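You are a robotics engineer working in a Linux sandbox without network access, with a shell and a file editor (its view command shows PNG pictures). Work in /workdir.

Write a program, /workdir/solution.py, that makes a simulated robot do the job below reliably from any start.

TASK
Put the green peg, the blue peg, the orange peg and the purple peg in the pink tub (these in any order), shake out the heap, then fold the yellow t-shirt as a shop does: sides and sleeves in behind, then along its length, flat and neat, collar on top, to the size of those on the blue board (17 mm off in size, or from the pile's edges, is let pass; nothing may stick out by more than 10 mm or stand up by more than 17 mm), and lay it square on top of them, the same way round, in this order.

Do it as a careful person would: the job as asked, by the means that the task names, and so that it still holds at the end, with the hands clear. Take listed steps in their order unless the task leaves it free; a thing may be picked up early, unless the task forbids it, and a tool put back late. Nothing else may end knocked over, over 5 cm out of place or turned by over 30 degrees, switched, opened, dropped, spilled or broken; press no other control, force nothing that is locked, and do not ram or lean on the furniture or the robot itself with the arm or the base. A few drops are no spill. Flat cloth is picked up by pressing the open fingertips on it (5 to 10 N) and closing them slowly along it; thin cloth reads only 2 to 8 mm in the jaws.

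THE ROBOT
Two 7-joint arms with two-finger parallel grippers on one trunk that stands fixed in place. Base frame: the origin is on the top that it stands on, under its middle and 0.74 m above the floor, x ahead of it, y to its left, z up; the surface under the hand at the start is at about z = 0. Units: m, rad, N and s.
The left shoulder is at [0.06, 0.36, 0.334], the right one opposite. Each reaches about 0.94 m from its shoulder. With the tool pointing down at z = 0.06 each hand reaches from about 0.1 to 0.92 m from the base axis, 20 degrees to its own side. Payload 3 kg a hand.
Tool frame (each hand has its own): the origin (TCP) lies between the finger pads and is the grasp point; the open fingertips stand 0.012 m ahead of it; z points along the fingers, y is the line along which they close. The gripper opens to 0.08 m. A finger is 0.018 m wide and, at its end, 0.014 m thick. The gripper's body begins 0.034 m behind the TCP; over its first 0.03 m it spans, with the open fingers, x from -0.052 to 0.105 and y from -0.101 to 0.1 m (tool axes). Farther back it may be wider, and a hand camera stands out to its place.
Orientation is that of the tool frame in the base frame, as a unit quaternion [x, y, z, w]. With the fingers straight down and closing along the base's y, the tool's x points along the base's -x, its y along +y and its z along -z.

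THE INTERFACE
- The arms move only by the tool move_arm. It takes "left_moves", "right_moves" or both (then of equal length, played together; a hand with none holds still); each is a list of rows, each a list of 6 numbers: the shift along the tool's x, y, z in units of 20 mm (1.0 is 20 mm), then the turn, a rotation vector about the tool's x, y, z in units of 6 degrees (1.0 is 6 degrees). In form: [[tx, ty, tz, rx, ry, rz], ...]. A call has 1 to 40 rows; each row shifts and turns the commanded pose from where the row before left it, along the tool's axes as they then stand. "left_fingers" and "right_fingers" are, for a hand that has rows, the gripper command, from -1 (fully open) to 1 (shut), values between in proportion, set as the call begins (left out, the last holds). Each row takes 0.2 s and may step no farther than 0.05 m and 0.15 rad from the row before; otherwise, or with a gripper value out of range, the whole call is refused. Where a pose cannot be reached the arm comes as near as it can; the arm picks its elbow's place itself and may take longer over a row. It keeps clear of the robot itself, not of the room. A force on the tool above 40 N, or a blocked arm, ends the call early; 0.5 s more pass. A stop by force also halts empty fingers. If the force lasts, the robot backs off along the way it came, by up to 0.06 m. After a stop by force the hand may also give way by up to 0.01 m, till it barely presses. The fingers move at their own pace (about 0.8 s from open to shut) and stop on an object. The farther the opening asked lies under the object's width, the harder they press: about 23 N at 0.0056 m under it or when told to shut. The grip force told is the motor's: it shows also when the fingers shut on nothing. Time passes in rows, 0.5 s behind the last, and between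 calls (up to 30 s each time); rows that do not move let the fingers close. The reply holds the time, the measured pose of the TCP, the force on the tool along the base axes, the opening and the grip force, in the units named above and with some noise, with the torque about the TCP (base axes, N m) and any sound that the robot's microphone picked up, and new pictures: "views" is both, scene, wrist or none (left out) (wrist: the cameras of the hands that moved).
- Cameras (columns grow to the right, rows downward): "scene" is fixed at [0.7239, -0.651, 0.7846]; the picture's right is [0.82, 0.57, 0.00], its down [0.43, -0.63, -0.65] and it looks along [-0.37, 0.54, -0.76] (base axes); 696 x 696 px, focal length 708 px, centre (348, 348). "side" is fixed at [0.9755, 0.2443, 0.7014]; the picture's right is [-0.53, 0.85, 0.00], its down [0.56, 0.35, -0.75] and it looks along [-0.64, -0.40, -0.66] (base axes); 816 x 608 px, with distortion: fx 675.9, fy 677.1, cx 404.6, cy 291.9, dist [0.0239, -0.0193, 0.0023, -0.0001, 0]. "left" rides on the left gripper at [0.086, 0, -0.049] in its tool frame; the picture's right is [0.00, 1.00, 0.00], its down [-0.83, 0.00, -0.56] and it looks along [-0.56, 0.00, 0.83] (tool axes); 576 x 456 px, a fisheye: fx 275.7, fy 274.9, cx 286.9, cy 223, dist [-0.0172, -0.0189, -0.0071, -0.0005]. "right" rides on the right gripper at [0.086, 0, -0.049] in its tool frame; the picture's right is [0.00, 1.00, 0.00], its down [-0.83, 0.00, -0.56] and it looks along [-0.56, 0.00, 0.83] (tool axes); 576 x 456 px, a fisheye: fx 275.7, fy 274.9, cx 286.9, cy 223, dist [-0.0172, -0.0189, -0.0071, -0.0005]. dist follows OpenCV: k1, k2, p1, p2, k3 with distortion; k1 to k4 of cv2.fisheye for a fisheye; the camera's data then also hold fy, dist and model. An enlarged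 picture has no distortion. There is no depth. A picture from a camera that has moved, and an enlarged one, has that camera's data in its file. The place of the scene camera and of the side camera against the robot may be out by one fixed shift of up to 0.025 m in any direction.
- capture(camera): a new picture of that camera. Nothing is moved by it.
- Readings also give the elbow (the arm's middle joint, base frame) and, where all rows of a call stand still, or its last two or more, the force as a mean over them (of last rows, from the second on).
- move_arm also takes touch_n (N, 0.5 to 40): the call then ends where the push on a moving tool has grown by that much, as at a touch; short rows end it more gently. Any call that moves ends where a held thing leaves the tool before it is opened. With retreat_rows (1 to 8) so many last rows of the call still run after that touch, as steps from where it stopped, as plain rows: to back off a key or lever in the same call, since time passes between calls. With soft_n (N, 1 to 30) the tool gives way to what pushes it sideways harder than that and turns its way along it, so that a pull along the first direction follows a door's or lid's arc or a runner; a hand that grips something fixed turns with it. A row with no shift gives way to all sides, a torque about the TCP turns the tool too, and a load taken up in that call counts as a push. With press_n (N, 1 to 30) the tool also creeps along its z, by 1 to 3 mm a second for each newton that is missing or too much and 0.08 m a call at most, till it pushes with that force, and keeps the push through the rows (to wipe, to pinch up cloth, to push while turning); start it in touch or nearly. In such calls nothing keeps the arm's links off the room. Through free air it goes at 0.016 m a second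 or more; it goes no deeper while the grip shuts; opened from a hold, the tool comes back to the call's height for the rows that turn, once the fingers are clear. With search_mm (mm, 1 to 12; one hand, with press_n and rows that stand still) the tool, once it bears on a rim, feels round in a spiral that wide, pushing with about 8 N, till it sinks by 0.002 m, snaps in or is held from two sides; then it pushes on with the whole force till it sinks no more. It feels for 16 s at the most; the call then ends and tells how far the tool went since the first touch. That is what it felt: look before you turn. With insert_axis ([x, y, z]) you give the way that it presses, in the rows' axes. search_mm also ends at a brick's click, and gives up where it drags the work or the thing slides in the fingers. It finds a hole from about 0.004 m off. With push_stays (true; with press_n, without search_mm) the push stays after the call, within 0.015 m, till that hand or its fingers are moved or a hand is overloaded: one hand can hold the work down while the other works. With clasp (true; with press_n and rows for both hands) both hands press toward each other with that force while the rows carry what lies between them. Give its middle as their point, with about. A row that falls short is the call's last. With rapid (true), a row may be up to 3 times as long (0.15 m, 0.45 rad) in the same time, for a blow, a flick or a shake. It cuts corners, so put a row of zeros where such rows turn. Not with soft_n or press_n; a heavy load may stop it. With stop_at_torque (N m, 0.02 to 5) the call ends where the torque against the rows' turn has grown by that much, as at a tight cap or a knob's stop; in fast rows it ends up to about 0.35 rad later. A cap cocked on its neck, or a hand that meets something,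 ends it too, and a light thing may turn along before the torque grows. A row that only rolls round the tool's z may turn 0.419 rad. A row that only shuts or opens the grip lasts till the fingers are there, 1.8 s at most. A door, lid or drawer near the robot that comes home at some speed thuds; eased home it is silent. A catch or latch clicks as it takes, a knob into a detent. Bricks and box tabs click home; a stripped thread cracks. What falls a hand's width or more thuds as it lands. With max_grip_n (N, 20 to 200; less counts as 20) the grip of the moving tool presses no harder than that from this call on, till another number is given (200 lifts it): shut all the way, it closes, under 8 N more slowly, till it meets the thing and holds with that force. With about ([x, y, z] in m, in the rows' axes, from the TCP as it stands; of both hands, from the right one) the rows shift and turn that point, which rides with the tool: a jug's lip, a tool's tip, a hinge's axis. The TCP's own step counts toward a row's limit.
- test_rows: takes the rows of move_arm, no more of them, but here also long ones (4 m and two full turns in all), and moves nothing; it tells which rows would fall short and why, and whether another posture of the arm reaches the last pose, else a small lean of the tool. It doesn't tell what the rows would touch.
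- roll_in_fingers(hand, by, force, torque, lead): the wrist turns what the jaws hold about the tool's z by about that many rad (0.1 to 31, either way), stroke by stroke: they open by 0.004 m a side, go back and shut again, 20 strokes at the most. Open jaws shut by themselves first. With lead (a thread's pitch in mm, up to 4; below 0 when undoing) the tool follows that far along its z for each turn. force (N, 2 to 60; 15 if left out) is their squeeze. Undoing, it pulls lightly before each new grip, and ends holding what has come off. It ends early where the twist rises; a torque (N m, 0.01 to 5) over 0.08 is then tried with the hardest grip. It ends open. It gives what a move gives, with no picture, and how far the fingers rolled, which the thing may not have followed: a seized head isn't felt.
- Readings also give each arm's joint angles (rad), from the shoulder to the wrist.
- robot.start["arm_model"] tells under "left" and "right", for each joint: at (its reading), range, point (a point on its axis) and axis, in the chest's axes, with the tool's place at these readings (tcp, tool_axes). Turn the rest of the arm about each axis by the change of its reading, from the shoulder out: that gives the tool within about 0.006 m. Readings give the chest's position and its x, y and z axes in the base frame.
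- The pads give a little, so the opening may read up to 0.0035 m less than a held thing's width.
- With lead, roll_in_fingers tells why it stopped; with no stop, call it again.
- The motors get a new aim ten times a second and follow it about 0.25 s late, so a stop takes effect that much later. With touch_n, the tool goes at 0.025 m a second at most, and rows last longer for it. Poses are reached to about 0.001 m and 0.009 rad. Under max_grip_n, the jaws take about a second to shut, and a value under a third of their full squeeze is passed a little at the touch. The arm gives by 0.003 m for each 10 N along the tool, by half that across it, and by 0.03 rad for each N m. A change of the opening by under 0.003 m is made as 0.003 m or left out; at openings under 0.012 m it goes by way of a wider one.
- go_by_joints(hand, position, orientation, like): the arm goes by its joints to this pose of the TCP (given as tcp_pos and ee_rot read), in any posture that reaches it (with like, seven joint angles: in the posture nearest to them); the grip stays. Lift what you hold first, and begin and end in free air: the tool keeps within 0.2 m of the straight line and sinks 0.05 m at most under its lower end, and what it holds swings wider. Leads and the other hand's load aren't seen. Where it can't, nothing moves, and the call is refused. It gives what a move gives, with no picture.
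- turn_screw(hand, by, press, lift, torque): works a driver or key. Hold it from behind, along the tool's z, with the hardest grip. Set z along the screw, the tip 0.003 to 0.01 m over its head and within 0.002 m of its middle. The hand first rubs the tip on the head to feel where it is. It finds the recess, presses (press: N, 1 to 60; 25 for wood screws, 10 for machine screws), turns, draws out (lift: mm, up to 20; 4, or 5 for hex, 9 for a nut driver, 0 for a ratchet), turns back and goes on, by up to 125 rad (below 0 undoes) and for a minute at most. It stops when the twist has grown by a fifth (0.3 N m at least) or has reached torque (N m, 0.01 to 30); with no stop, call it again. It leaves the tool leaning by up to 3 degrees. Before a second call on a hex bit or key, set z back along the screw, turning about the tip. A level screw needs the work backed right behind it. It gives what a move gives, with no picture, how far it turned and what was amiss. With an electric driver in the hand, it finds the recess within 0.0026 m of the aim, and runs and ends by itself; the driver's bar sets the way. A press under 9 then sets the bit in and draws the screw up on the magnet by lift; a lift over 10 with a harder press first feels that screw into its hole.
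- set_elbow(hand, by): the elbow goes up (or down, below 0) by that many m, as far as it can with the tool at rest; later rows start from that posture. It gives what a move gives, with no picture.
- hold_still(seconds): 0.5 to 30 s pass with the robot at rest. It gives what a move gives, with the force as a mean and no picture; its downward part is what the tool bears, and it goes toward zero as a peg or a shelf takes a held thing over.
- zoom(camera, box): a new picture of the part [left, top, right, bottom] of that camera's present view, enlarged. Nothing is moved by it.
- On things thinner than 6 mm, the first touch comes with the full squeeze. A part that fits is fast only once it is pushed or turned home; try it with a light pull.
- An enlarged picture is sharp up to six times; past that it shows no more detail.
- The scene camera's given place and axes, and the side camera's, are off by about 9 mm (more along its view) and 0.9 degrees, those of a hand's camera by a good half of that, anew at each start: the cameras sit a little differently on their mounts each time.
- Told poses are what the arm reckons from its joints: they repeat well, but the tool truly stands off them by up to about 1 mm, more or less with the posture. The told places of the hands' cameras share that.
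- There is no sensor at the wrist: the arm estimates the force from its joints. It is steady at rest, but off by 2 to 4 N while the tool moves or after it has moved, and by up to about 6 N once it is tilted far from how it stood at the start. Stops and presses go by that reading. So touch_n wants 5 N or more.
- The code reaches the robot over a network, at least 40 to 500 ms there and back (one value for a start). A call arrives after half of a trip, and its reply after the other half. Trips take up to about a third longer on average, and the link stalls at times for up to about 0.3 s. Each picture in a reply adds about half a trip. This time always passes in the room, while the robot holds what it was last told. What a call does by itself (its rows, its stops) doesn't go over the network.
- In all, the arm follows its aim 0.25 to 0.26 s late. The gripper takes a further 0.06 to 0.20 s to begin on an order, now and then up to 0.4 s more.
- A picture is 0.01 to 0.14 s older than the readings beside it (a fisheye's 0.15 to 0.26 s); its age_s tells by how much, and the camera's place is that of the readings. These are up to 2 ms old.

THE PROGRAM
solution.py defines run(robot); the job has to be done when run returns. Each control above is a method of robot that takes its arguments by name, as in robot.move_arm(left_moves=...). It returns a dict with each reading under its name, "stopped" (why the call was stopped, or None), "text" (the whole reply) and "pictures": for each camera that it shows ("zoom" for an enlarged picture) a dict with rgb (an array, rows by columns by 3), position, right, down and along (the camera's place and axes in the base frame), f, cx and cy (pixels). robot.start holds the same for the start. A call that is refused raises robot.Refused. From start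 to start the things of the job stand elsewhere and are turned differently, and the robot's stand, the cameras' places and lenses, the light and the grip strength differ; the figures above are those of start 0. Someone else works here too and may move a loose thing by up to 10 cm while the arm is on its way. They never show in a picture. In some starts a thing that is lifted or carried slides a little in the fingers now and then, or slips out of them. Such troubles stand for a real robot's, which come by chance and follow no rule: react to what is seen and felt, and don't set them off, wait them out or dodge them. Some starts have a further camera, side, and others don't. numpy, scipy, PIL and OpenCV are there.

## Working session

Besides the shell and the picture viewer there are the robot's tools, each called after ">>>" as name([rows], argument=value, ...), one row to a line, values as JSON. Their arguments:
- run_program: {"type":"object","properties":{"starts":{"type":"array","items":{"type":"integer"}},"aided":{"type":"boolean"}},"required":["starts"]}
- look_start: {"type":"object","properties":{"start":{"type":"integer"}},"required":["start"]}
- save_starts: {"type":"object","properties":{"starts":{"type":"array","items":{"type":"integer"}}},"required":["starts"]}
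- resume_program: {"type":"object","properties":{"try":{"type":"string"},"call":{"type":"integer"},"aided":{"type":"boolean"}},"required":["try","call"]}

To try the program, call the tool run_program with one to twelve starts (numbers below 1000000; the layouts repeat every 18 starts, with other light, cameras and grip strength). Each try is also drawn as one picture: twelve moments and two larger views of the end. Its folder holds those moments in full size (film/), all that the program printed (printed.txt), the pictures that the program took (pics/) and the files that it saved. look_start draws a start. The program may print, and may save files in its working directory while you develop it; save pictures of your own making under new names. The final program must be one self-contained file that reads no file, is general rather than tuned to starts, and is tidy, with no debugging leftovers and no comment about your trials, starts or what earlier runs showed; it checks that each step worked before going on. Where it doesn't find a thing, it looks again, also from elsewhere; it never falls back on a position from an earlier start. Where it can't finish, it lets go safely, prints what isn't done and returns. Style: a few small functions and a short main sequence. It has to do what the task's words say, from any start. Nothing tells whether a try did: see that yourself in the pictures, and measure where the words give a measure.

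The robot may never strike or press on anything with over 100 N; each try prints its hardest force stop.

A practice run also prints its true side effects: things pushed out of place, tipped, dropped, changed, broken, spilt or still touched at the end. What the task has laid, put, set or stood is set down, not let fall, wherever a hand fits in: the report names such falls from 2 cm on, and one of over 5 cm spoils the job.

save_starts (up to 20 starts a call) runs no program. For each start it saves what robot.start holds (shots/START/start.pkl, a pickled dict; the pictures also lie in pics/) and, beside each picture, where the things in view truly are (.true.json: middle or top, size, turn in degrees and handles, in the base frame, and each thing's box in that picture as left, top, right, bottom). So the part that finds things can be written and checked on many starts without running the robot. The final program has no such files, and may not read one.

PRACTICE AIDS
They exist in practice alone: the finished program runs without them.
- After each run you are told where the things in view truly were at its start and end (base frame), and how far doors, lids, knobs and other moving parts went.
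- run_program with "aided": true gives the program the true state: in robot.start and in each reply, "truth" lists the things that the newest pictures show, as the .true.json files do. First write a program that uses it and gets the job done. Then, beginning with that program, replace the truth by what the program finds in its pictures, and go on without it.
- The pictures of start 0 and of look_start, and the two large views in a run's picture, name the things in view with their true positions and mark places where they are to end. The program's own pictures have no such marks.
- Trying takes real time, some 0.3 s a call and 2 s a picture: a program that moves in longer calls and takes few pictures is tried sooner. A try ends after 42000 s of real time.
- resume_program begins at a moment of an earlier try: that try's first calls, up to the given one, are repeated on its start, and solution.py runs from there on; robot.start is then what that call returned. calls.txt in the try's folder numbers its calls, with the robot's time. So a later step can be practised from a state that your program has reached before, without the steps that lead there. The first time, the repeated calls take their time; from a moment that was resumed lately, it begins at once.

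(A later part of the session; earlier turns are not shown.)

View /workdir/dev/v/scenes0.jpg

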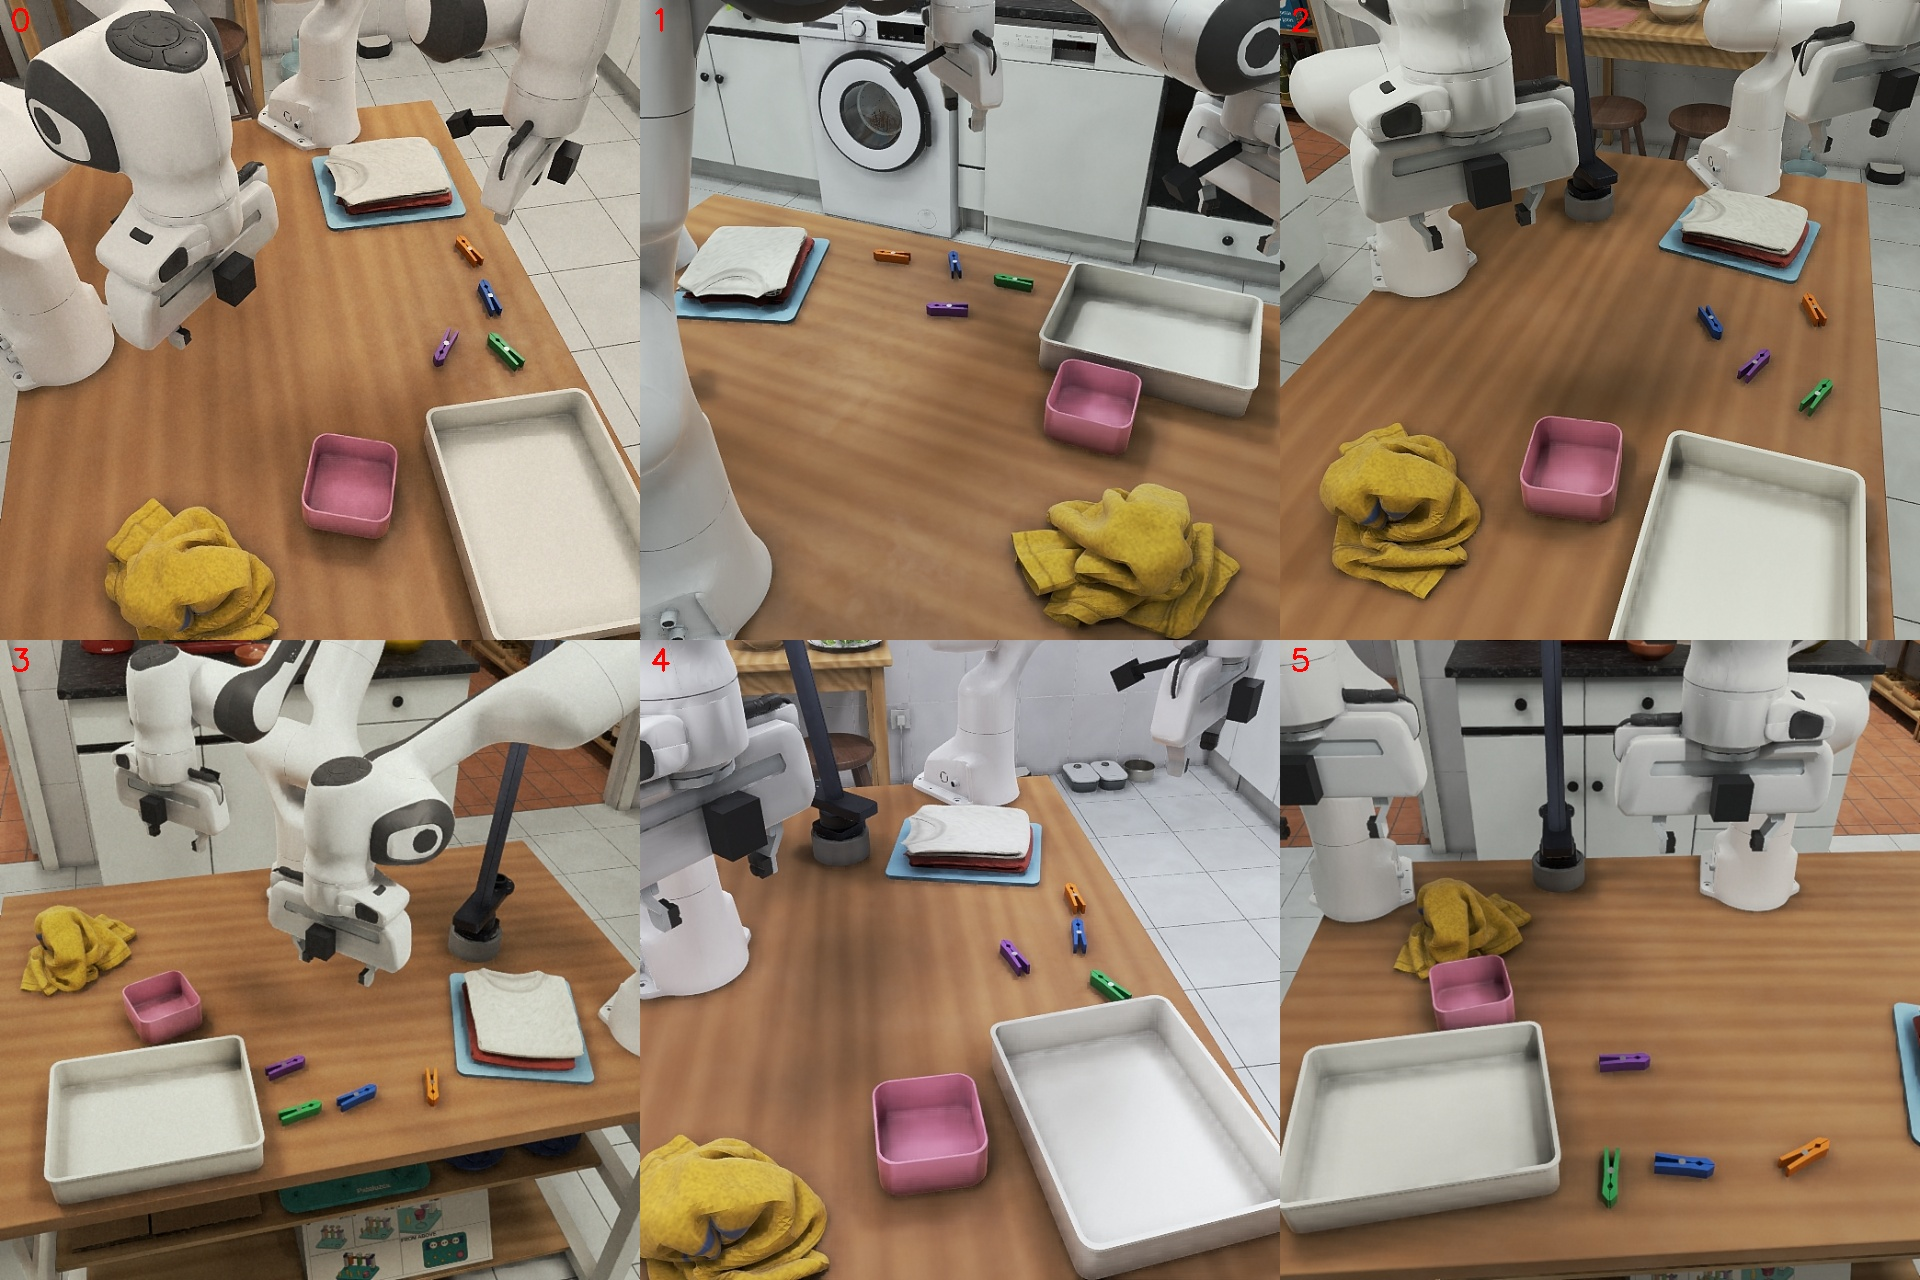

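View /workdir/dev/v/scenes1.jpg

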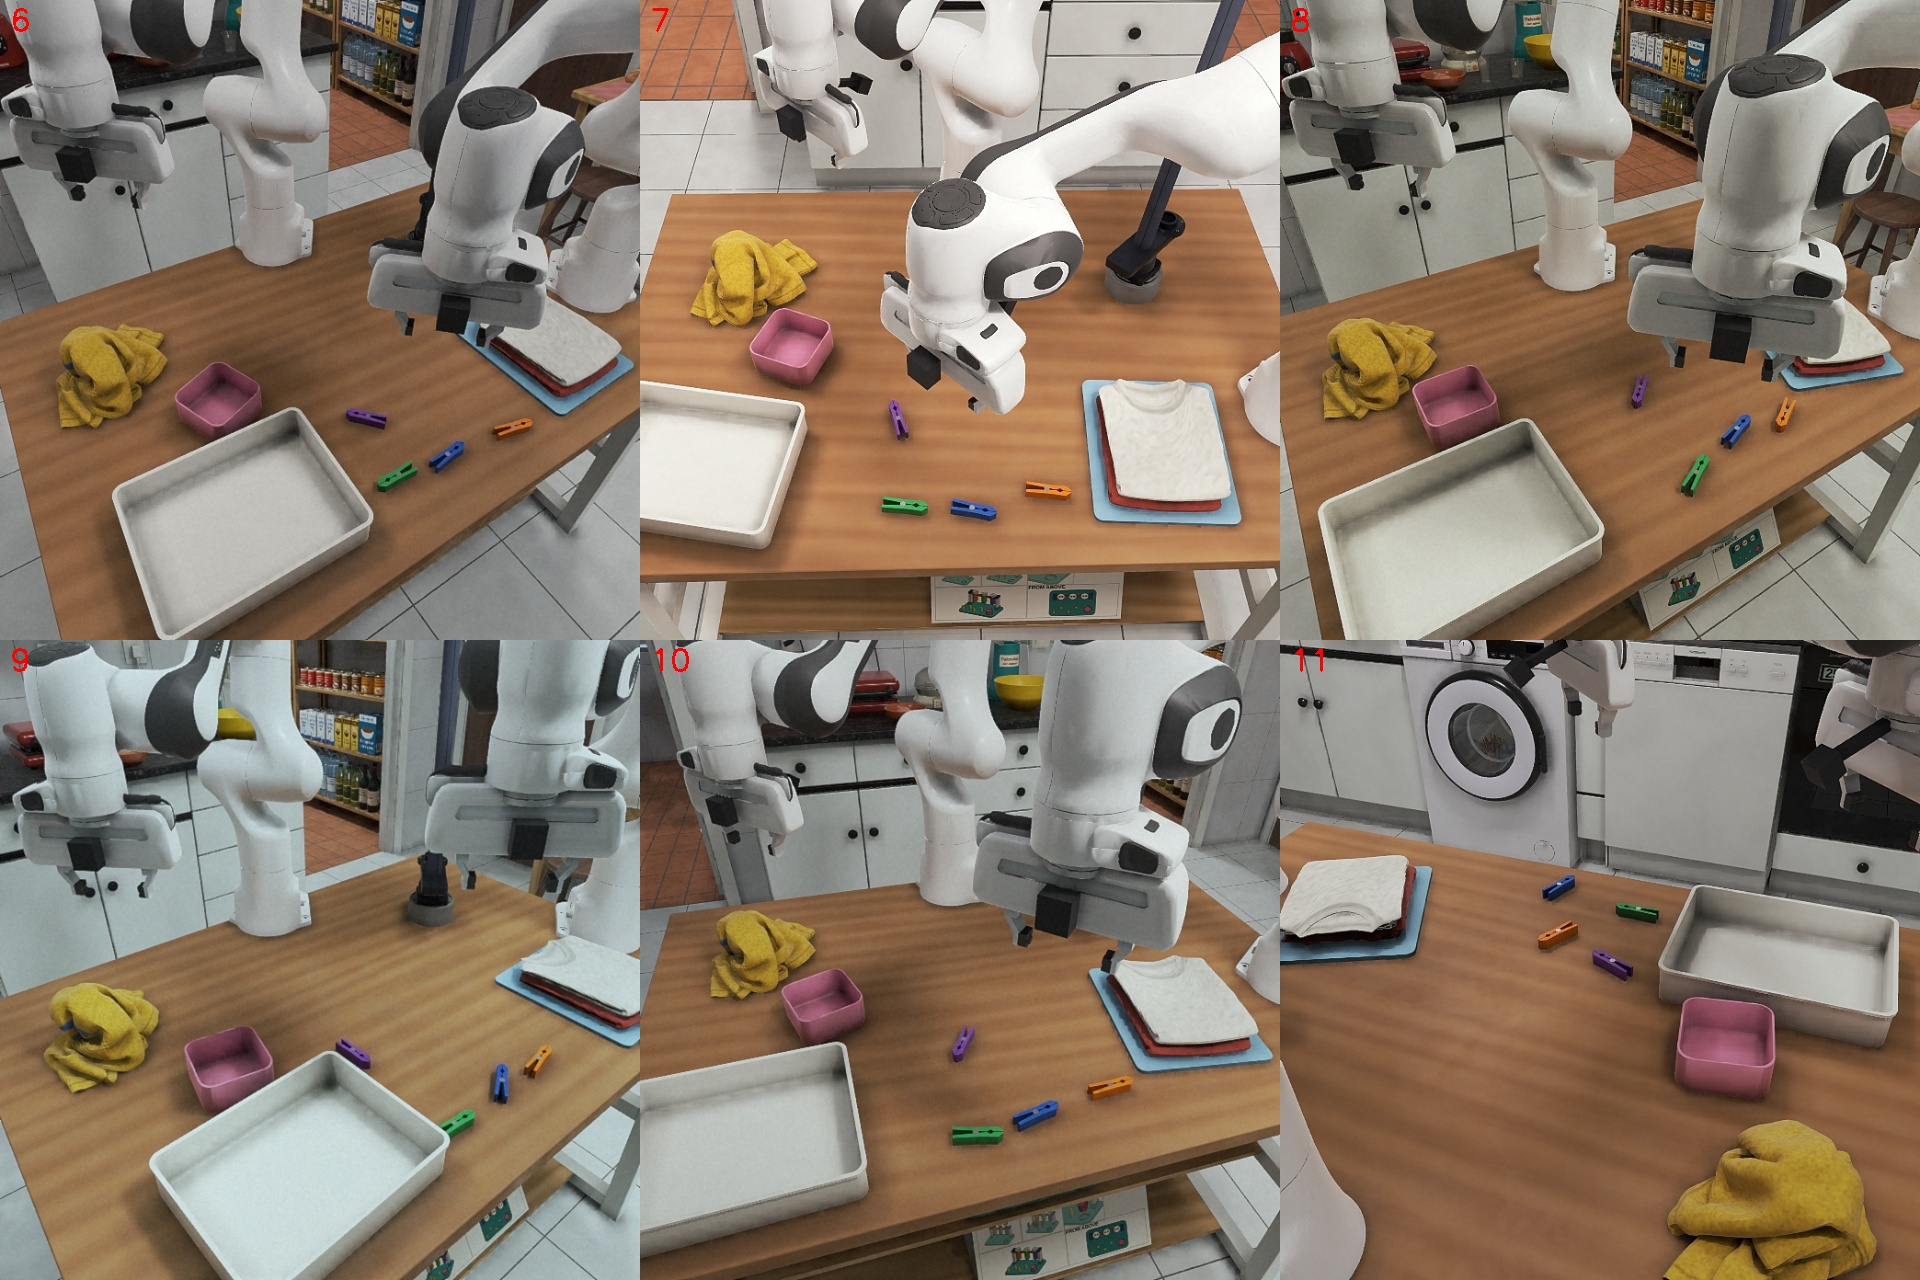

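View /workdir/dev/v/scenes2.jpg

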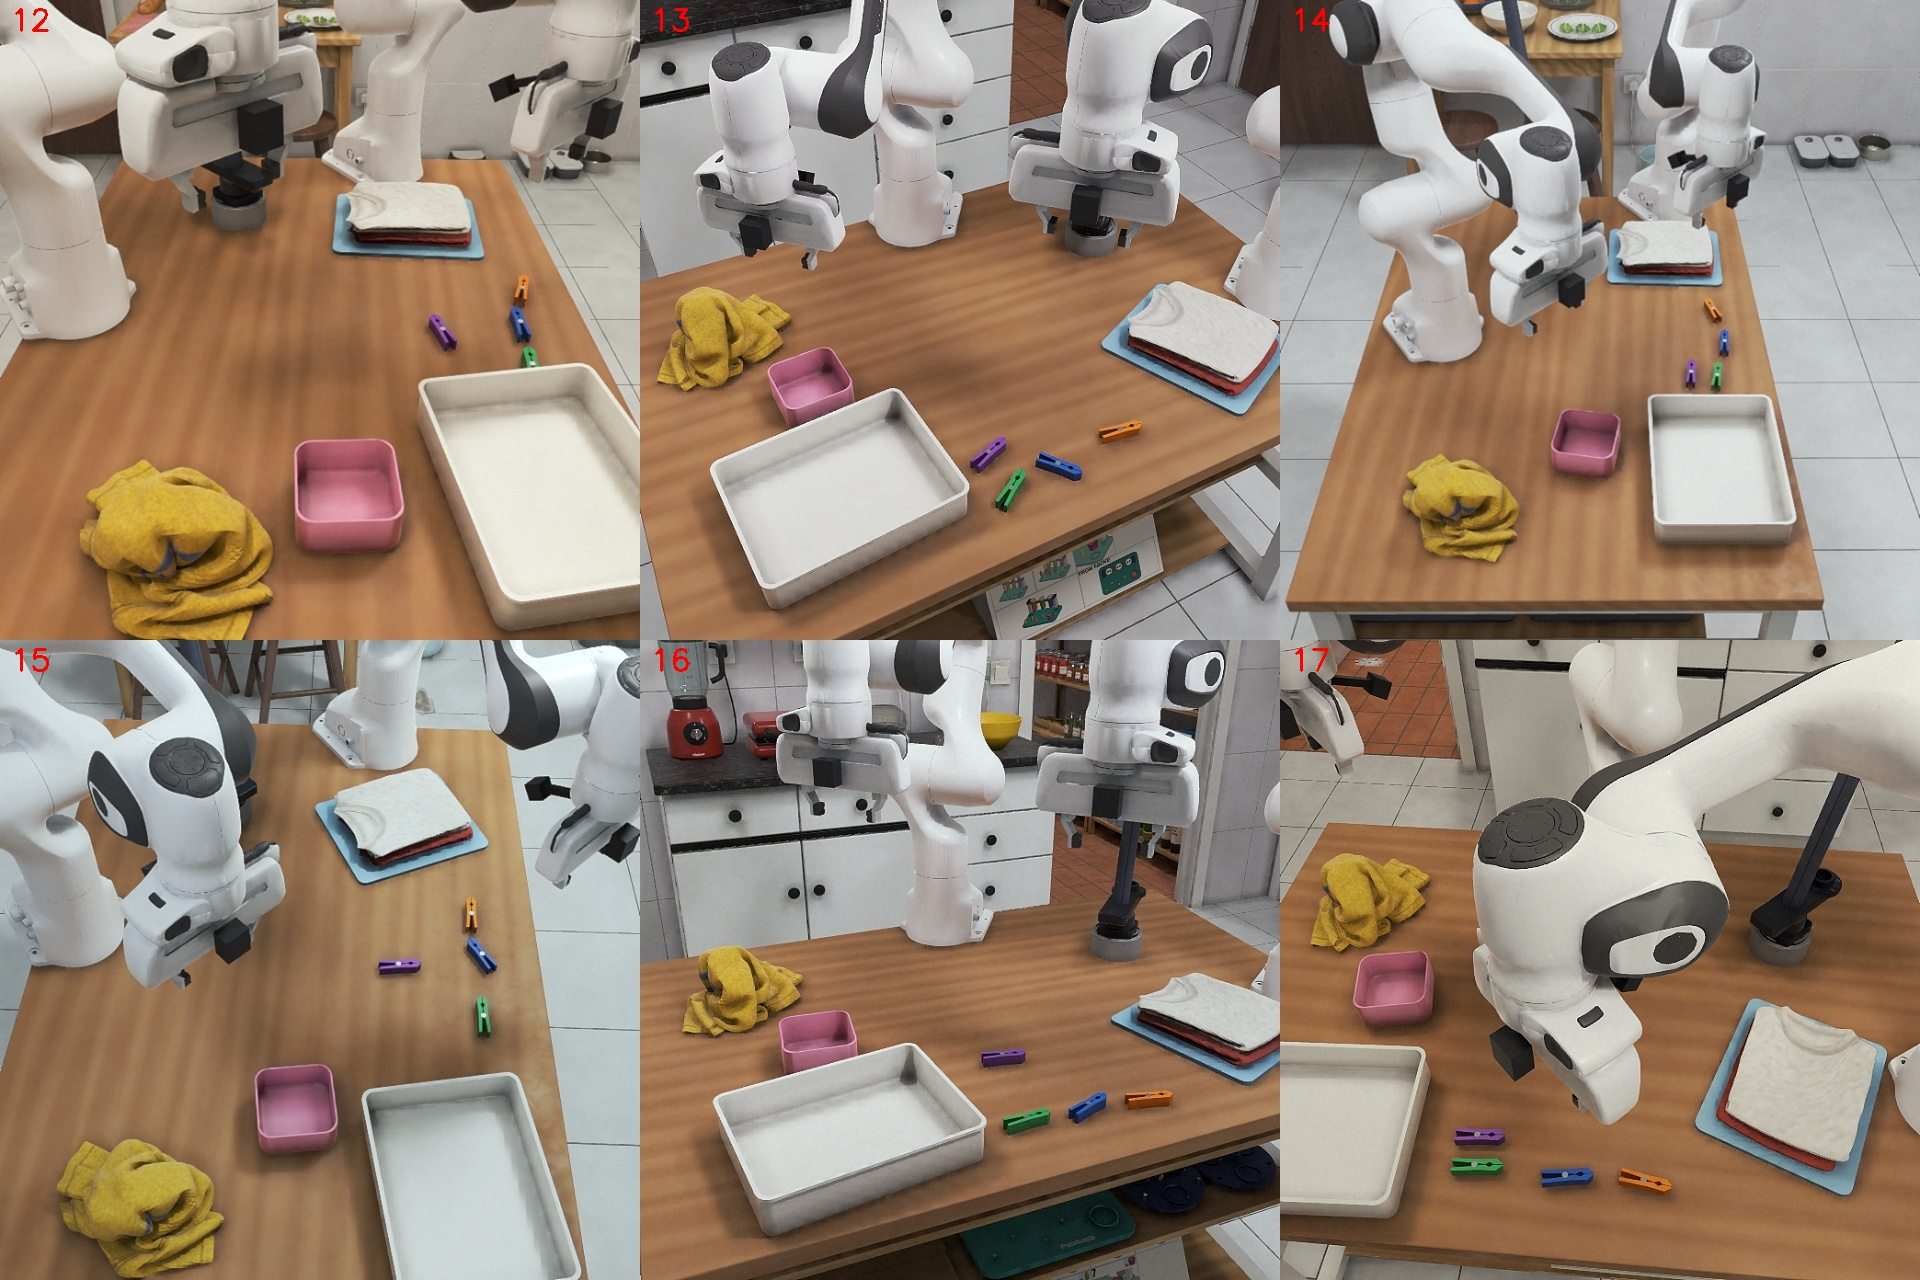

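```bash
cd /workdir; python3 -c "
import json,glob
for i in range(18):
    d={}
    for f in glob.glob(f'shots/{i}/pics/*.true.json'):
        for t in json.load(open(f))['things']:
            d[t['name']]=t
    print('---',i)
    for n,t in d.items():
        if 'peg' in n or n=='tub': continue
        t=dict(t); t.pop('box',None); t.pop('name'); t.pop('corners',None);t.pop('own_corners',None); t.pop('tilt',None); t.pop('foot_top_z',None)
        print(' ',n,t)
    print('  pegs',[(n[:2],t['centre'][:2],t['size']) if n[0]=='g' else (n[:2],t['centre'][:2]) for n,t in d.items() if 'peg' in n])
"
```

```text
--- 0
  yellow t-shirt {'centre': [0.464, -0.528, 0.032], 'top_z': 0.111, 'lies_open': 0.21, 'neck': [0.385, -0.565, 0.005]}
  pink tub {'centre': [0.553, -0.319, 0.028], 'size': [0.11, 0.11, 0.055], 'yaw': 114.0}
  washing basin {'centre': [0.765, -0.215, 0.03], 'size': [0.29, 0.22, 0.06], 'yaw': 133.0}
  pegs [('gr', [0.622, 0.008], [0.068, 0.018, 0.017]), ('bl', [0.556, 0.096]), ('or', [0.479, 0.177]), ('pu', [0.545, -0.037])]
--- 1
  yellow t-shirt {'centre': [0.485, -0.524, 0.032], 'top_z': 0.111, 'lies_open': 0.21, 'neck': [0.4, -0.544, 0.005]}
  pink tub {'centre': [0.568, -0.321, 0.028], 'size': [0.11, 0.11, 0.055], 'yaw': 136.0}
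  washing basin {'centre': [0.732, -0.226, 0.03], 'size': [0.29, 0.22, 0.06], 'yaw': 135.0}
  pegs [('gr', [0.619, 0.007], [0.068, 0.018, 0.017]), ('bl', [0.549, 0.101]), ('or', [0.454, 0.172]), ('pu', [0.484, -0.02])]
--- 2
  yellow t-shirt {'centre': [0.521, -0.531, 0.032], 'top_z': 0.111, 'lies_open': 0.2, 'neck': [0.45, -0.583, 0.005]}
  pink tub {'centre': [0.584, -0.331, 0.028], 'size': [0.11, 0.11, 0.055], 'yaw': 142.0}
  pegs [('gr', [0.625, 0.03], [0.068, 0.018, 0.017]), ('bl', [0.423, -0.004]), ('or', [0.475, 0.162]), ('pu', [0.534, -0.005])]
--- 3
  yellow t-shirt {'centre': [0.453, -0.627, 0.032], 'top_z': 0.111, 'lies_open': 0.21, 'neck': [0.378, -0.672, 0.005]}
  pink tub {'centre': [0.489, -0.373, 0.028], 'size': [0.11, 0.11, 0.055], 'yaw': 153.0}
  washing basin {'centre': [0.679, -0.221, 0.03], 'size': [0.29, 0.22, 0.06], 'yaw': 135.0}
  folded white t-shirt {'centre': [0.168, 0.155, 0.039], 'size': [0.189, 0.229, 0.021], 'yaw': 119.0}
  folded red t-shirt {'centre': [0.172, 0.154, 0.018], 'size': [0.189, 0.229, 0.021], 'yaw': 116.0}
  laundry board {'centre': [0.172, 0.154, 0.004], 'size': [0.22, 0.26, 0.008], 'yaw': 118.0}
  pegs [('gr', [0.543, -0.052], [0.068, 0.018, 0.017]), ('bl', [0.47, 0.006]), ('or', [0.388, 0.094]), ('pu', [0.477, -0.124])]
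--- 4
  yellow t-shirt {'centre': [0.427, -0.616, 0.032], 'top_z': 0.111, 'lies_open': 0.21, 'neck': [0.352, -0.66, 0.005]}
  pink tub {'centre': [0.527, -0.421, 0.028], 'size': [0.11, 0.11, 0.055], 'yaw': 135.0}
  washing basin {'centre': [0.687, -0.283, 0.03], 'size': [0.29, 0.22, 0.06], 'yaw': 141.0}
  pegs [('gr', [0.561, -0.073], [0.068, 0.018, 0.017]), ('bl', [0.469, 0.011]), ('or', [0.413, 0.098]), ('pu', [0.42, -0.09])]
--- 5
  yellow t-shirt {'centre': [0.194, -0.167, 0.032], 'top_z': 0.111, 'lies_open': 0.21, 'neck': [0.11, -0.145, 0.005]}
  washing basin {'centre': [0.584, -0.163, 0.03], 'size': [0.29, 0.22, 0.06], 'yaw': 97.0}
  pink tub {'centre': [0.366, -0.13, 0.028], 'size': [0.11, 0.11, 0.055], 'yaw': 103.0}
  pegs [('gr', [0.662, 0.051], [0.068, 0.018, 0.017]), ('bl', [0.653, 0.137]), ('or', [0.647, 0.281]), ('pu', [0.489, 0.083])]
--- 6
  yellow t-shirt {'centre': [0.525, -0.53, 0.032], 'top_z': 0.111, 'lies_open': 0.21, 'neck': [0.448, -0.572, 0.005]}
  pink tub {'centre': [0.553, -0.306, 0.028], 'size': [0.11, 0.11, 0.055], 'yaw': 157.0}
  washing basin {'centre': [0.736, -0.202, 0.03], 'size': [0.29, 0.22, 0.06], 'yaw': 133.0}
  folded white t-shirt {'centre': [0.264, 0.242, 0.039], 'size': [0.189, 0.229, 0.021], 'yaw': 138.0}
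  folded red t-shirt {'centre': [0.267, 0.24, 0.018], 'size': [0.189, 0.229, 0.021], 'yaw': 135.0}
  pegs [('gr', [0.616, 0.001], [0.068, 0.018, 0.017]), ('bl', [0.559, 0.077]), ('or', [0.482, 0.179]), ('pu', [0.516, -0.062])]
--- 7
  yellow t-shirt {'centre': [0.499, -0.512, 0.032], 'top_z': 0.111, 'lies_open': 0.2, 'neck': [0.422, -0.553, 0.005]}
  pink tub {'centre': [0.55, -0.322, 0.028], 'size': [0.11, 0.11, 0.055], 'yaw': 112.0}
  folded white t-shirt {'centre': [0.266, 0.24, 0.039], 'size': [0.189, 0.229, 0.021], 'yaw': 133.0}
  pegs [('gr', [0.62, 0.026], [0.068, 0.018, 0.017]), ('bl', [0.553, 0.105]), ('or', [0.452, 0.165]), ('pu', [0.519, -0.095])]
--- 8
  yellow t-shirt {'centre': [0.464, -0.606, 0.032], 'top_z': 0.111, 'lies_open': 0.21, 'neck': [0.387, -0.648, 0.005]}
  pink tub {'centre': [0.528, -0.419, 0.028], 'size': [0.11, 0.11, 0.055], 'yaw': 135.0}
  washing basin {'centre': [0.732, -0.313, 0.03], 'size': [0.29, 0.22, 0.06], 'yaw': 135.0}
  pegs [('gr', [0.554, -0.034], [0.068, 0.018, 0.017]), ('bl', [0.456, 0.02]), ('or', [0.405, 0.092]), ('pu', [0.406, -0.145])]
--- 9
  yellow t-shirt {'centre': [0.499, -0.551, 0.032], 'top_z': 0.111, 'lies_open': 0.21, 'neck': [0.436, -0.612, 0.005]}
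  pink tub {'centre': [0.568, -0.315, 0.028], 'size': [0.11, 0.11, 0.055], 'yaw': 124.0}
  washing basin {'centre': [0.729, -0.18, 0.03], 'size': [0.29, 0.22, 0.06], 'yaw': 139.0}
  pegs [('gr', [0.625, 0.013], [0.068, 0.018, 0.017]), ('bl', [0.534, 0.085]), ('or', [0.48, 0.149]), ('pu', [0.496, -0.135])]
--- 10
  yellow t-shirt {'centre': [0.487, -0.534, 0.032], 'top_z': 0.111, 'lies_open': 0.21, 'neck': [0.421, -0.59, 0.005]}
  pink tub {'centre': [0.548, -0.318, 0.028], 'size': [0.11, 0.11, 0.055], 'yaw': 153.0}
  pegs [('gr', [0.634, 0.022], [0.068, 0.018, 0.017]), ('bl', [0.563, 0.077]), ('or', [0.465, 0.151]), ('pu', [0.494, -0.081])]
--- 11
  yellow t-shirt {'centre': [0.49, -0.533, 0.032], 'top_z': 0.111, 'lies_open': 0.21, 'neck': [0.439, -0.604, 0.005]}
  pink tub {'centre': [0.564, -0.328, 0.028], 'size': [0.11, 0.11, 0.055], 'yaw': 144.0}
  washing basin {'centre': [0.726, -0.218, 0.03], 'size': [0.29, 0.22, 0.06], 'yaw': 136.0}
  pegs [('gr', [0.618, 0.0], [0.068, 0.018, 0.017]), ('bl', [0.539, 0.123]), ('or', [0.481, -0.003]), ('pu', [0.523, -0.102])]
--- 12
  yellow t-shirt {'centre': [0.51, -0.508, 0.032], 'top_z': 0.111, 'lies_open': 0.21, 'neck': [0.436, -0.553, 0.005]}
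  pink tub {'centre': [0.595, -0.343, 0.028], 'size': [0.11, 0.11, 0.055], 'yaw': 138.0}
  washing basin {'centre': [0.737, -0.17, 0.03], 'size': [0.29, 0.22, 0.06], 'yaw': 144.0}
  folded white t-shirt {'centre': [0.232, 0.199, 0.039], 'size': [0.189, 0.229, 0.021], 'yaw': 133.0}
  folded red t-shirt {'centre': [0.234, 0.2, 0.018], 'size': [0.189, 0.229, 0.021], 'yaw': 130.0}
  laundry board {'centre': [0.237, 0.199, 0.004], 'size': [0.22, 0.26, 0.008], 'yaw': 131.0}
  pegs [('gr', [0.612, 0.007], [0.068, 0.018, 0.017]), ('bl', [0.549, 0.079]), ('or', [0.504, 0.159]), ('pu', [0.48, -0.018])]
--- 13
  yellow t-shirt {'centre': [0.498, -0.54, 0.032], 'top_z': 0.111, 'lies_open': 0.21, 'neck': [0.412, -0.558, 0.005]}
  pink tub {'centre': [0.561, -0.334, 0.028], 'size': [0.11, 0.11, 0.055], 'yaw': 138.0}
  washing basin {'centre': [0.726, -0.208, 0.03], 'size': [0.29, 0.22, 0.06], 'yaw': 139.0}
  folded white t-shirt {'centre': [0.237, 0.233, 0.039], 'size': [0.189, 0.229, 0.021], 'yaw': 161.0}
  pegs [('gr', [0.635, 0.015], [0.068, 0.018, 0.017]), ('bl', [0.575, 0.07]), ('or', [0.48, 0.144]), ('pu', [0.583, -0.033])]
--- 14
  yellow t-shirt {'centre': [0.437, -0.622, 0.032], 'top_z': 0.111, 'lies_open': 0.21, 'neck': [0.361, -0.664, 0.005]}
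  pink tub {'centre': [0.494, -0.379, 0.028], 'size': [0.11, 0.11, 0.055], 'yaw': 124.0}
  washing basin {'centre': [0.692, -0.261, 0.03], 'size': [0.29, 0.22, 0.06], 'yaw': 135.0}
  pegs [('gr', [0.536, -0.06], [0.068, 0.018, 0.017]), ('bl', [0.481, 0.031]), ('or', [0.395, 0.098]), ('pu', [0.494, -0.089])]
--- 15
  yellow t-shirt {'centre': [0.518, -0.57, 0.032], 'top_z': 0.111, 'lies_open': 0.21, 'neck': [0.464, -0.639, 0.005]}
  pink tub {'centre': [0.558, -0.326, 0.028], 'size': [0.11, 0.11, 0.055], 'yaw': 143.0}
  pegs [('gr', [0.628, 0.001], [0.068, 0.018, 0.017]), ('bl', [0.546, 0.091]), ('or', [0.478, 0.146]), ('pu', [0.473, -0.023])]
--- 16
  yellow t-shirt {'centre': [0.49, -0.551, 0.032], 'top_z': 0.111, 'lies_open': 0.21, 'neck': [0.413, -0.591, 0.005]}
  pink tub {'centre': [0.587, -0.328, 0.028], 'size': [0.11, 0.11, 0.055], 'yaw': 129.0}
  folded white t-shirt {'centre': [0.237, 0.216, 0.039], 'size': [0.189, 0.229, 0.021], 'yaw': 157.0}
  pegs [('gr', [0.611, 0.022], [0.068, 0.018, 0.017]), ('bl', [0.546, 0.091]), ('or', [0.495, 0.165]), ('pu', [0.476, -0.064])]
--- 17
  yellow t-shirt {'centre': [0.51, -0.549, 0.032], 'top_z': 0.111, 'lies_open': 0.21, 'neck': [0.452, -0.614, 0.005]}
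  pink tub {'centre': [0.569, -0.323, 0.028], 'size': [0.11, 0.11, 0.055], 'yaw': 146.0}
  folded white t-shirt {'centre': [0.202, 0.201, 0.039], 'size': [0.189, 0.229, 0.021], 'yaw': 114.0}
  pegs [('gr', [0.629, 0.003], [0.068, 0.018, 0.017]), ('bl', [0.546, 0.092]), ('or', [0.473, 0.163]), ('pu', [0.603, -0.031])]
```

```bash
cd /workdir; cat > solution.py <<'EOF'
import numpy as np, time, os, pickle, sys
from scipy.spatial.transform import Rotation as Rot

def rows_to(p0, R0, p1, R1, n):
    rows=[]; d=(R0.inv()*R1).as_rotvec(); R=R0
    for i in range(n):
        rows.append(list(R.inv().apply((p1-p0)/n)/0.02)+list(d/n/np.radians(6)))
        R=R*Rot.from_rotvec(d/n)
    return [[float(v) for v in r] for r in rows]

DOWN=Rot.from_quat([0,1,0,0])
def run(robot):
    print(os.getcwd(), os.listdir('.'), sys.version, [a for a in dir(robot) if a[0]!='_'])
    s=robot.start
    print(s.get('truth'))
    heap=[t for t in s['truth'] if t['name']=='yellow t-shirt'][0]
    def pose(r,h): return np.array(r[h+'_tcp_pos']),Rot.from_quat(r[h+'_ee_rot'])
    tilt=Rot.from_euler('y',34,degrees=True)
    c=np.array(heap['centre'])
    R=tilt*DOWN
    pr=np.array([c[0],c[1],0.40])-R.apply([0.086,0,-0.049])
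    pl=np.array([0.28,0.24,0.40])-R.apply([0.086,0,-0.049])
    t=time.time()
    r=robot.move_arm(right_moves=rows_to(*pose(s,'right'),pr,R,12),left_moves=rows_to(*pose(s,'left'),pl,R,12),views='both')
    print(time.time()-t, pr, pl, R.as_quat()); print(r['text']); print(r['truth'])
    for cam in ('right','left'):
        t=time.time()
        z=robot.zoom(camera=cam,box=[140,90,430,330])
        print(time.time()-t, z['text'], {k:(v if k!='rgb' else v.shape) for k,v in z['pictures']['zoom'].items()})
    t=time.time()
    z=robot.capture(camera='right'); print(time.time()-t,z['text'], z.keys())
    t=time.time()
    z=robot.hold_still(seconds=5); print(time.time()-t,z['text'], z.keys())
    print(robot.test_rows(right_moves=[[0,0,1,0,0,0],[-40,0,0,0,0,0]]))
EOF
```

```text
(no output)
```

>>> run_program(starts=[0], aided=true)

```text
start 0: the program ran to its end; ended at 12 s after 6 calls; force stops 0; side effects: none; picture: runs/002_start0/film.png
truly, at the start (base frame, m): green peg middle [0.622, 0.008, 0.009], turned 157.0 degrees; tub top [0.553, -0.319, 0.004], turned 114.0 degrees; blue peg middle [0.556, 0.096, 0.009], turned 135.0 degrees; orange peg middle [0.479, 0.177, 0.009], turned 149.0 degrees; purple peg middle [0.545, -0.037, 0.009], turned -84.0 degrees; yellow t-shirt middle [0.464, -0.528, 0.032], its own corners (two of the hem, then the upper outer ends) [[0.522, -0.473, 0.001], [0.471, -0.526, 0.001], [0.362, -0.484, 0.001], [0.555, -0.551, 0.001]], the middle of its top edge [0.385, -0.565, 0.005], 21% lying open; pink tub middle [0.553, -0.319, 0.028], turned 114.0 degrees; washing basin middle [0.765, -0.215, 0.03], turned 133.0 degrees
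truly, at the end (base frame, m): green peg middle [0.622, 0.008, 0.009], turned 157.0 degrees; tub top [0.553, -0.319, 0.004], turned 114.0 degrees; blue peg middle [0.556, 0.096, 0.009], turned 135.0 degrees; orange peg middle [0.479, 0.177, 0.009], turned 149.0 degrees; purple peg middle [0.545, -0.037, 0.009], turned -84.0 degrees; yellow t-shirt middle [0.464, -0.528, 0.032], its own corners (two of the hem, then the upper outer ends) [[0.522, -0.473, 0.001], [0.471, -0.526, 0.001], [0.362, -0.484, 0.001], [0.555, -0.551, 0.001]], the middle of its top edge [0.385, -0.565, 0.005], 21% lying open; folded white t-shirt middle [0.262, 0.258, 0.039], turned 135.0 degrees; folded red t-shirt middle [0.264, 0.258, 0.018], turned 132.0 degrees; laundry board middle [0.266, 0.258, 0.004], turned 133.0 degrees; pink tub middle [0.553, -0.319, 0.028], turned 114.0 degrees
 -0.147, 1.669, -0.267]
right_elbow: [0.19, -0.394, 0.632]
chest position: [0.0001, 0.0001, 0.3341]
chest axes: [[1.0, 0.0, 0.0], [0.0, 1.0, 0.0], [0.0, 0.0, 1.0]] dict_keys(['stopped', 'text', 'time', 'left_tcp_pos', 'left_ee_rot', 'left_force', 'left_mean force', 'left_torque', 'left_finger_gap', 'left_grip_force', 'left_joint angles', 'left_elbow', 'right_tcp_pos', 'right_ee_rot', 'right_force', 'right_mean force', 'right_torque', 'right_finger_gap', 'right_grip_force', 'right_joint angles', 'right_elbow', 'chest position', 'chest axes', 'truth', 'pictures'])
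{'stopped': None, 'text': 'right hand would fall short: row 2 (row 2: the arm is stretched; short by 0.531 m and 0.0 rad; no clear posture reaches the last pose from here)', 'right hand would fall short': 'row 2 (row 2: the arm is stretched; short by 0.531 m and 0.0 rad; no clear posture reaches the last pose from here)', 'truth': [{'name': 'green peg', 'centre': [0.622, 0.008, 0.009], 'size': [0.068, 0.018, 0.017], 'yaw': 157.0, 'tilt': 0, 'foot_top_z': [0.0, 0.017]}, {'name': 'tub', 'top': [0.553, -0.319, 0.004], 'size': [0.104, 0.104], 'yaw': 114.0}, {'name': 'blue peg', 'centre': [0.556, 0.096, 0.009], 'size': [0.068, 0.018, 0.017], 'yaw': 135.0, 'tilt': 0, 'foot_top_z': [0.0, 0.017]}, {'name': 'orange peg', 'centre': [0.479, 0.177, 0.009], 'size': [0.068, 0.018, 0.017], 'yaw': 149.0, 'tilt': 0, 'foot_top_z': [0.0, 0.017]}, {'name': 'purple peg', 'centre': [0.545, -0.037, 0.009], 'size': [0.068, 0.018, 0.017], 'yaw': -84.0, 'tilt': 0, 'foot_top_z': [0.0, 0.017]}, {'name': 'yellow t-shirt', 'centre': [0.464, -0.528, 0.032], 'corners': [[0.573, -0.501, 0.004], [0.35, -0.468, 0.009], [0.359, -0.559, 0.002], [0.582, -0.558, 0.003]], 'top_z': 0.111, 'own_corners': [[0.522, -0.473, 0.001], [0.471, -0.526, 0.001], [0.362, -0.484, 0.001], [0.555, -0.551, 0.001]], 'lies_open': 0.21, 'neck': [0.385, -0.565, 0.005]}, {'name': 'folded white t-shirt', 'centre': [0.262, 0.258, 0.039], 'size': [0.189, 0.229, 0.021], 'yaw': 135.0, 'tilt': 0, 'foot_top_z': [0.029, 0.05]}, {'name': 'folded red t-shirt', 'centre': [0.264, 0.258, 0.018], 'size': [0.189, 0.229, 0.021], 'yaw': 132.0, 'tilt': 0, 'foot_top_z': [0.006, 0.03]}, {'name': 'laundry board', 'centre': [0.266, 0.258, 0.004], 'size': [0.22, 0.26, 0.008], 'yaw': 133.0, 'tilt': 0, 'foot_top_z': [0.0, 0.008]}, {'name': 'pink tub', 'centre':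 [0.553, -0.319, 0.028], 'size': [0.11, 0.11, 0.055], 'yaw': 114.0, 'tilt': 0, 'foot_top_z': [0.0, 0.055]}], 'pictures': {}}
```

```bash
cd /workdir; ls -R runs/002_start0; cat runs/002_start0/calls.txt | cut -c1-300; cut -c1-400 runs/002_start0/printed.txt | grep -v -e '^left_' -e '^chest' | head -70
```

```text
runs/002_start0:
calls.txt
film
film.png
pics
printed.txt
solution.py

runs/002_start0/film:
00_0s.png
01_0s.png
02_3s.png
03_3s.png
04_3s.png
05_3s.png
06_11s.png
07_11s.png
08_11s.png
09_11s.png
10_12s.png
11_12s.png

runs/002_start0/pics:
000_left.json
000_left.png
000_right.json
000_right.png
000_scene.json
000_scene.png
000_side.json
000_side.png
001_left.json
001_left.png
001_right.json
001_right.png
001_scene.json
001_scene.png
002_zoom.json
002_zoom.png
003_zoom.json
003_zoom.png
004_right.json
004_right.png
1 3.2 s move_arm
2 4.0 s zoom
3 4.5 s zoom
4 5.0 s capture
5 11.0 s hold_still
6 11.3 s test_rows
/workdir/runs/002_start0 ['.link', 'solution.py', 'printed.txt', 'pics'] 3.13.15 (main, Aug  5 2026, 12:25:43) [GCC 15.3.0] ['Refused', 'start']
[{'name': 'green peg', 'centre': [0.622, 0.008, 0.009], 'size': [0.068, 0.018, 0.017], 'yaw': 157.0, 'tilt': 0, 'foot_top_z': [0.0, 0.017]}, {'name': 'tub', 'top': [0.553, -0.319, 0.004], 'size': [0.104, 0.104], 'yaw': 114.0}, {'name': 'blue peg', 'centre': [0.556, 0.096, 0.009], 'size': [0.068, 0.018, 0.017], 'yaw': 135.0, 'tilt': 0, 'foot_top_z': [0.0, 0.017]}, {'name': 'orange peg', 'centre': [
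13.71061086654663 [ 0.50789678 -0.528       0.31128657] [0.32389678 0.24       0.31128657] [ 0.          0.95630476  0.         -0.2923717 ]
time: 3.2
right_tcp_pos: [0.5076, -0.5278, 0.3111]
right_ee_rot: [0.0, 0.956, 0.0, -0.294]
right_force: [0.9, 0.9, -0.4]
right_torque: [-0.13, 0.1, -0.13]
right_finger_gap: 0.0801
right_grip_force: 0.0
right_joint angles: [-0.19, 0.171, -0.103, 1.873, -0.148, 1.672, -0.269]
right_elbow: [0.1908, -0.394, 0.6308]
left joints allow a turn about the tool's z of: [5.061, -1.92]
right joints allow a turn about the tool's z of: [2.269, -3.316]
[{'name': 'green peg', 'centre': [0.622, 0.008, 0.009], 'size': [0.068, 0.018, 0.017], 'yaw': 157.0, 'tilt': 0, 'foot_top_z': [0.0, 0.017]}, {'name': 'tub', 'top': [0.553, -0.319, 0.004], 'size': [0.104, 0.104], 'yaw': 114.0}, {'name': 'blue peg', 'centre': [0.556, 0.096, 0.009], 'size': [0.068, 0.018, 0.017], 'yaw': 135.0, 'tilt': 0, 'foot_top_z': [0.0, 0.017]}, {'name': 'orange peg', 'centre': [
4.641241073608398 1.60 times; it has an f, cx and cy of its own {'position': array([ 0.4639, -0.5276,  0.4004]), 'right': array([ 1.e-04,  1.e+00, -2.e-04]), 'down': array([ 1.0e+00, -1.0e-04,  6.3e-03]), 'along': array([ 6.3e-03, -2.0e-04, -1.0e+00]), 'f': 441.0, 'cx': 292.7, 'cy': 318.2, 'age_s': 0.185, 'rgb': (576, 576, 3)}
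3.6698524951934814 1.60 times; it has an f, cx and cy of its own {'position': array([0.2814, 0.2393, 0.4002]), 'right': array([1.e-03, 1.e+00, 5.e-04]), 'down': array([ 1.    , -0.001 ,  0.0042]), 'along': array([ 4.2e-03,  5.0e-04, -1.0e+00]), 'f': 441.0, 'cx': 292.7, 'cy': 318.2, 'age_s': 0.177, 'rgb': (576, 576, 3)}
3.0013749599456787 taken dict_keys(['stopped', 'text', 'taken', 'truth', 'pictures'])
15.892110586166382 time: 11.0
right_tcp_pos: [0.5074, -0.5273, 0.3114]
right_ee_rot: [0.0, 0.957, 0.0, -0.292]
right_force: [0.3, 0.4, 0.7]
right_mean force: [0.32, 0.41, 0.65]
right_torque: [-0.06, 0.02, -0.17]
right_finger_gap: 0.0801
right_grip_force: 0.1
right_joint angles: [-0.19, 0.168, -0.103, 1.876, -0.147, 1.669, -0.267]
right_elbow: [0.19, -0.394, 0.632]
{'stopped': None, 'text': 'right hand would fall short: row 2 (row 2: the arm is stretched; short by 0.531 m and 0.0 rad; no clear posture reaches the last pose from here)', 'right hand would fall short': 'row 2 (row 2: the arm is stretched; short by 0.531 m and 0.0 rad; no clear posture reaches the last pose from here)', 'truth': [{'name': 'green peg', 'centre': [0.622, 0.008, 0.009], 'size': [0.
```

View /workdir/runs/002_start0/film.png

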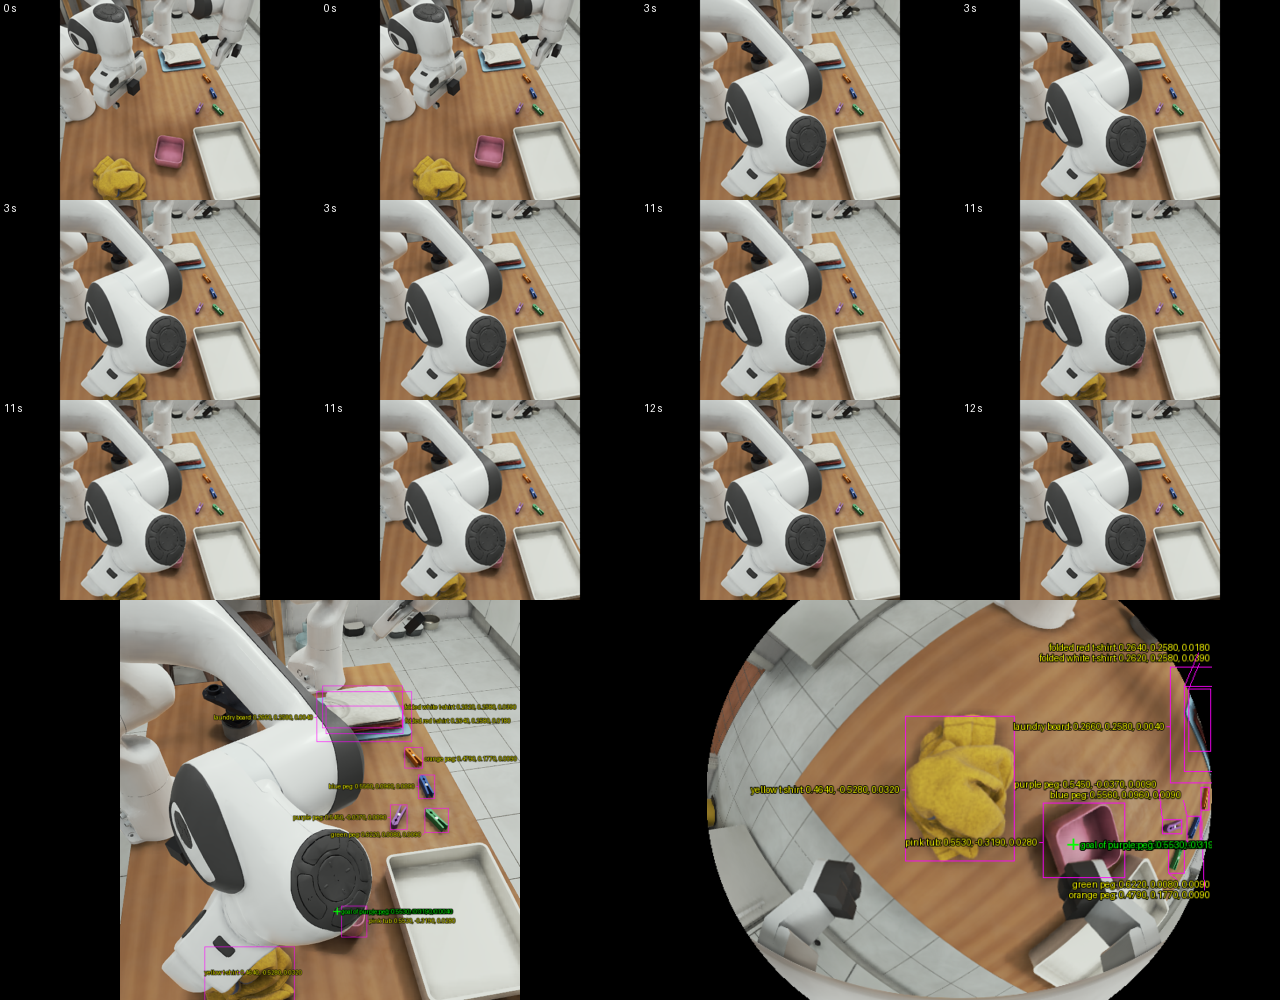

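```bash
cd /workdir; python3 -c "
import cv2,numpy as np
a=[cv2.imread(f'runs/002_start0/pics/{n}.png') for n in ('002_zoom','003_zoom')]
b=[cv2.imread(f'runs/002_start0/pics/{n}.png') for n in ('001_right','001_left')]
cv2.imwrite('dev/v/a.jpg',np.vstack([np.hstack(a),np.hstack(b)]))"
```

```text
(no output)
```

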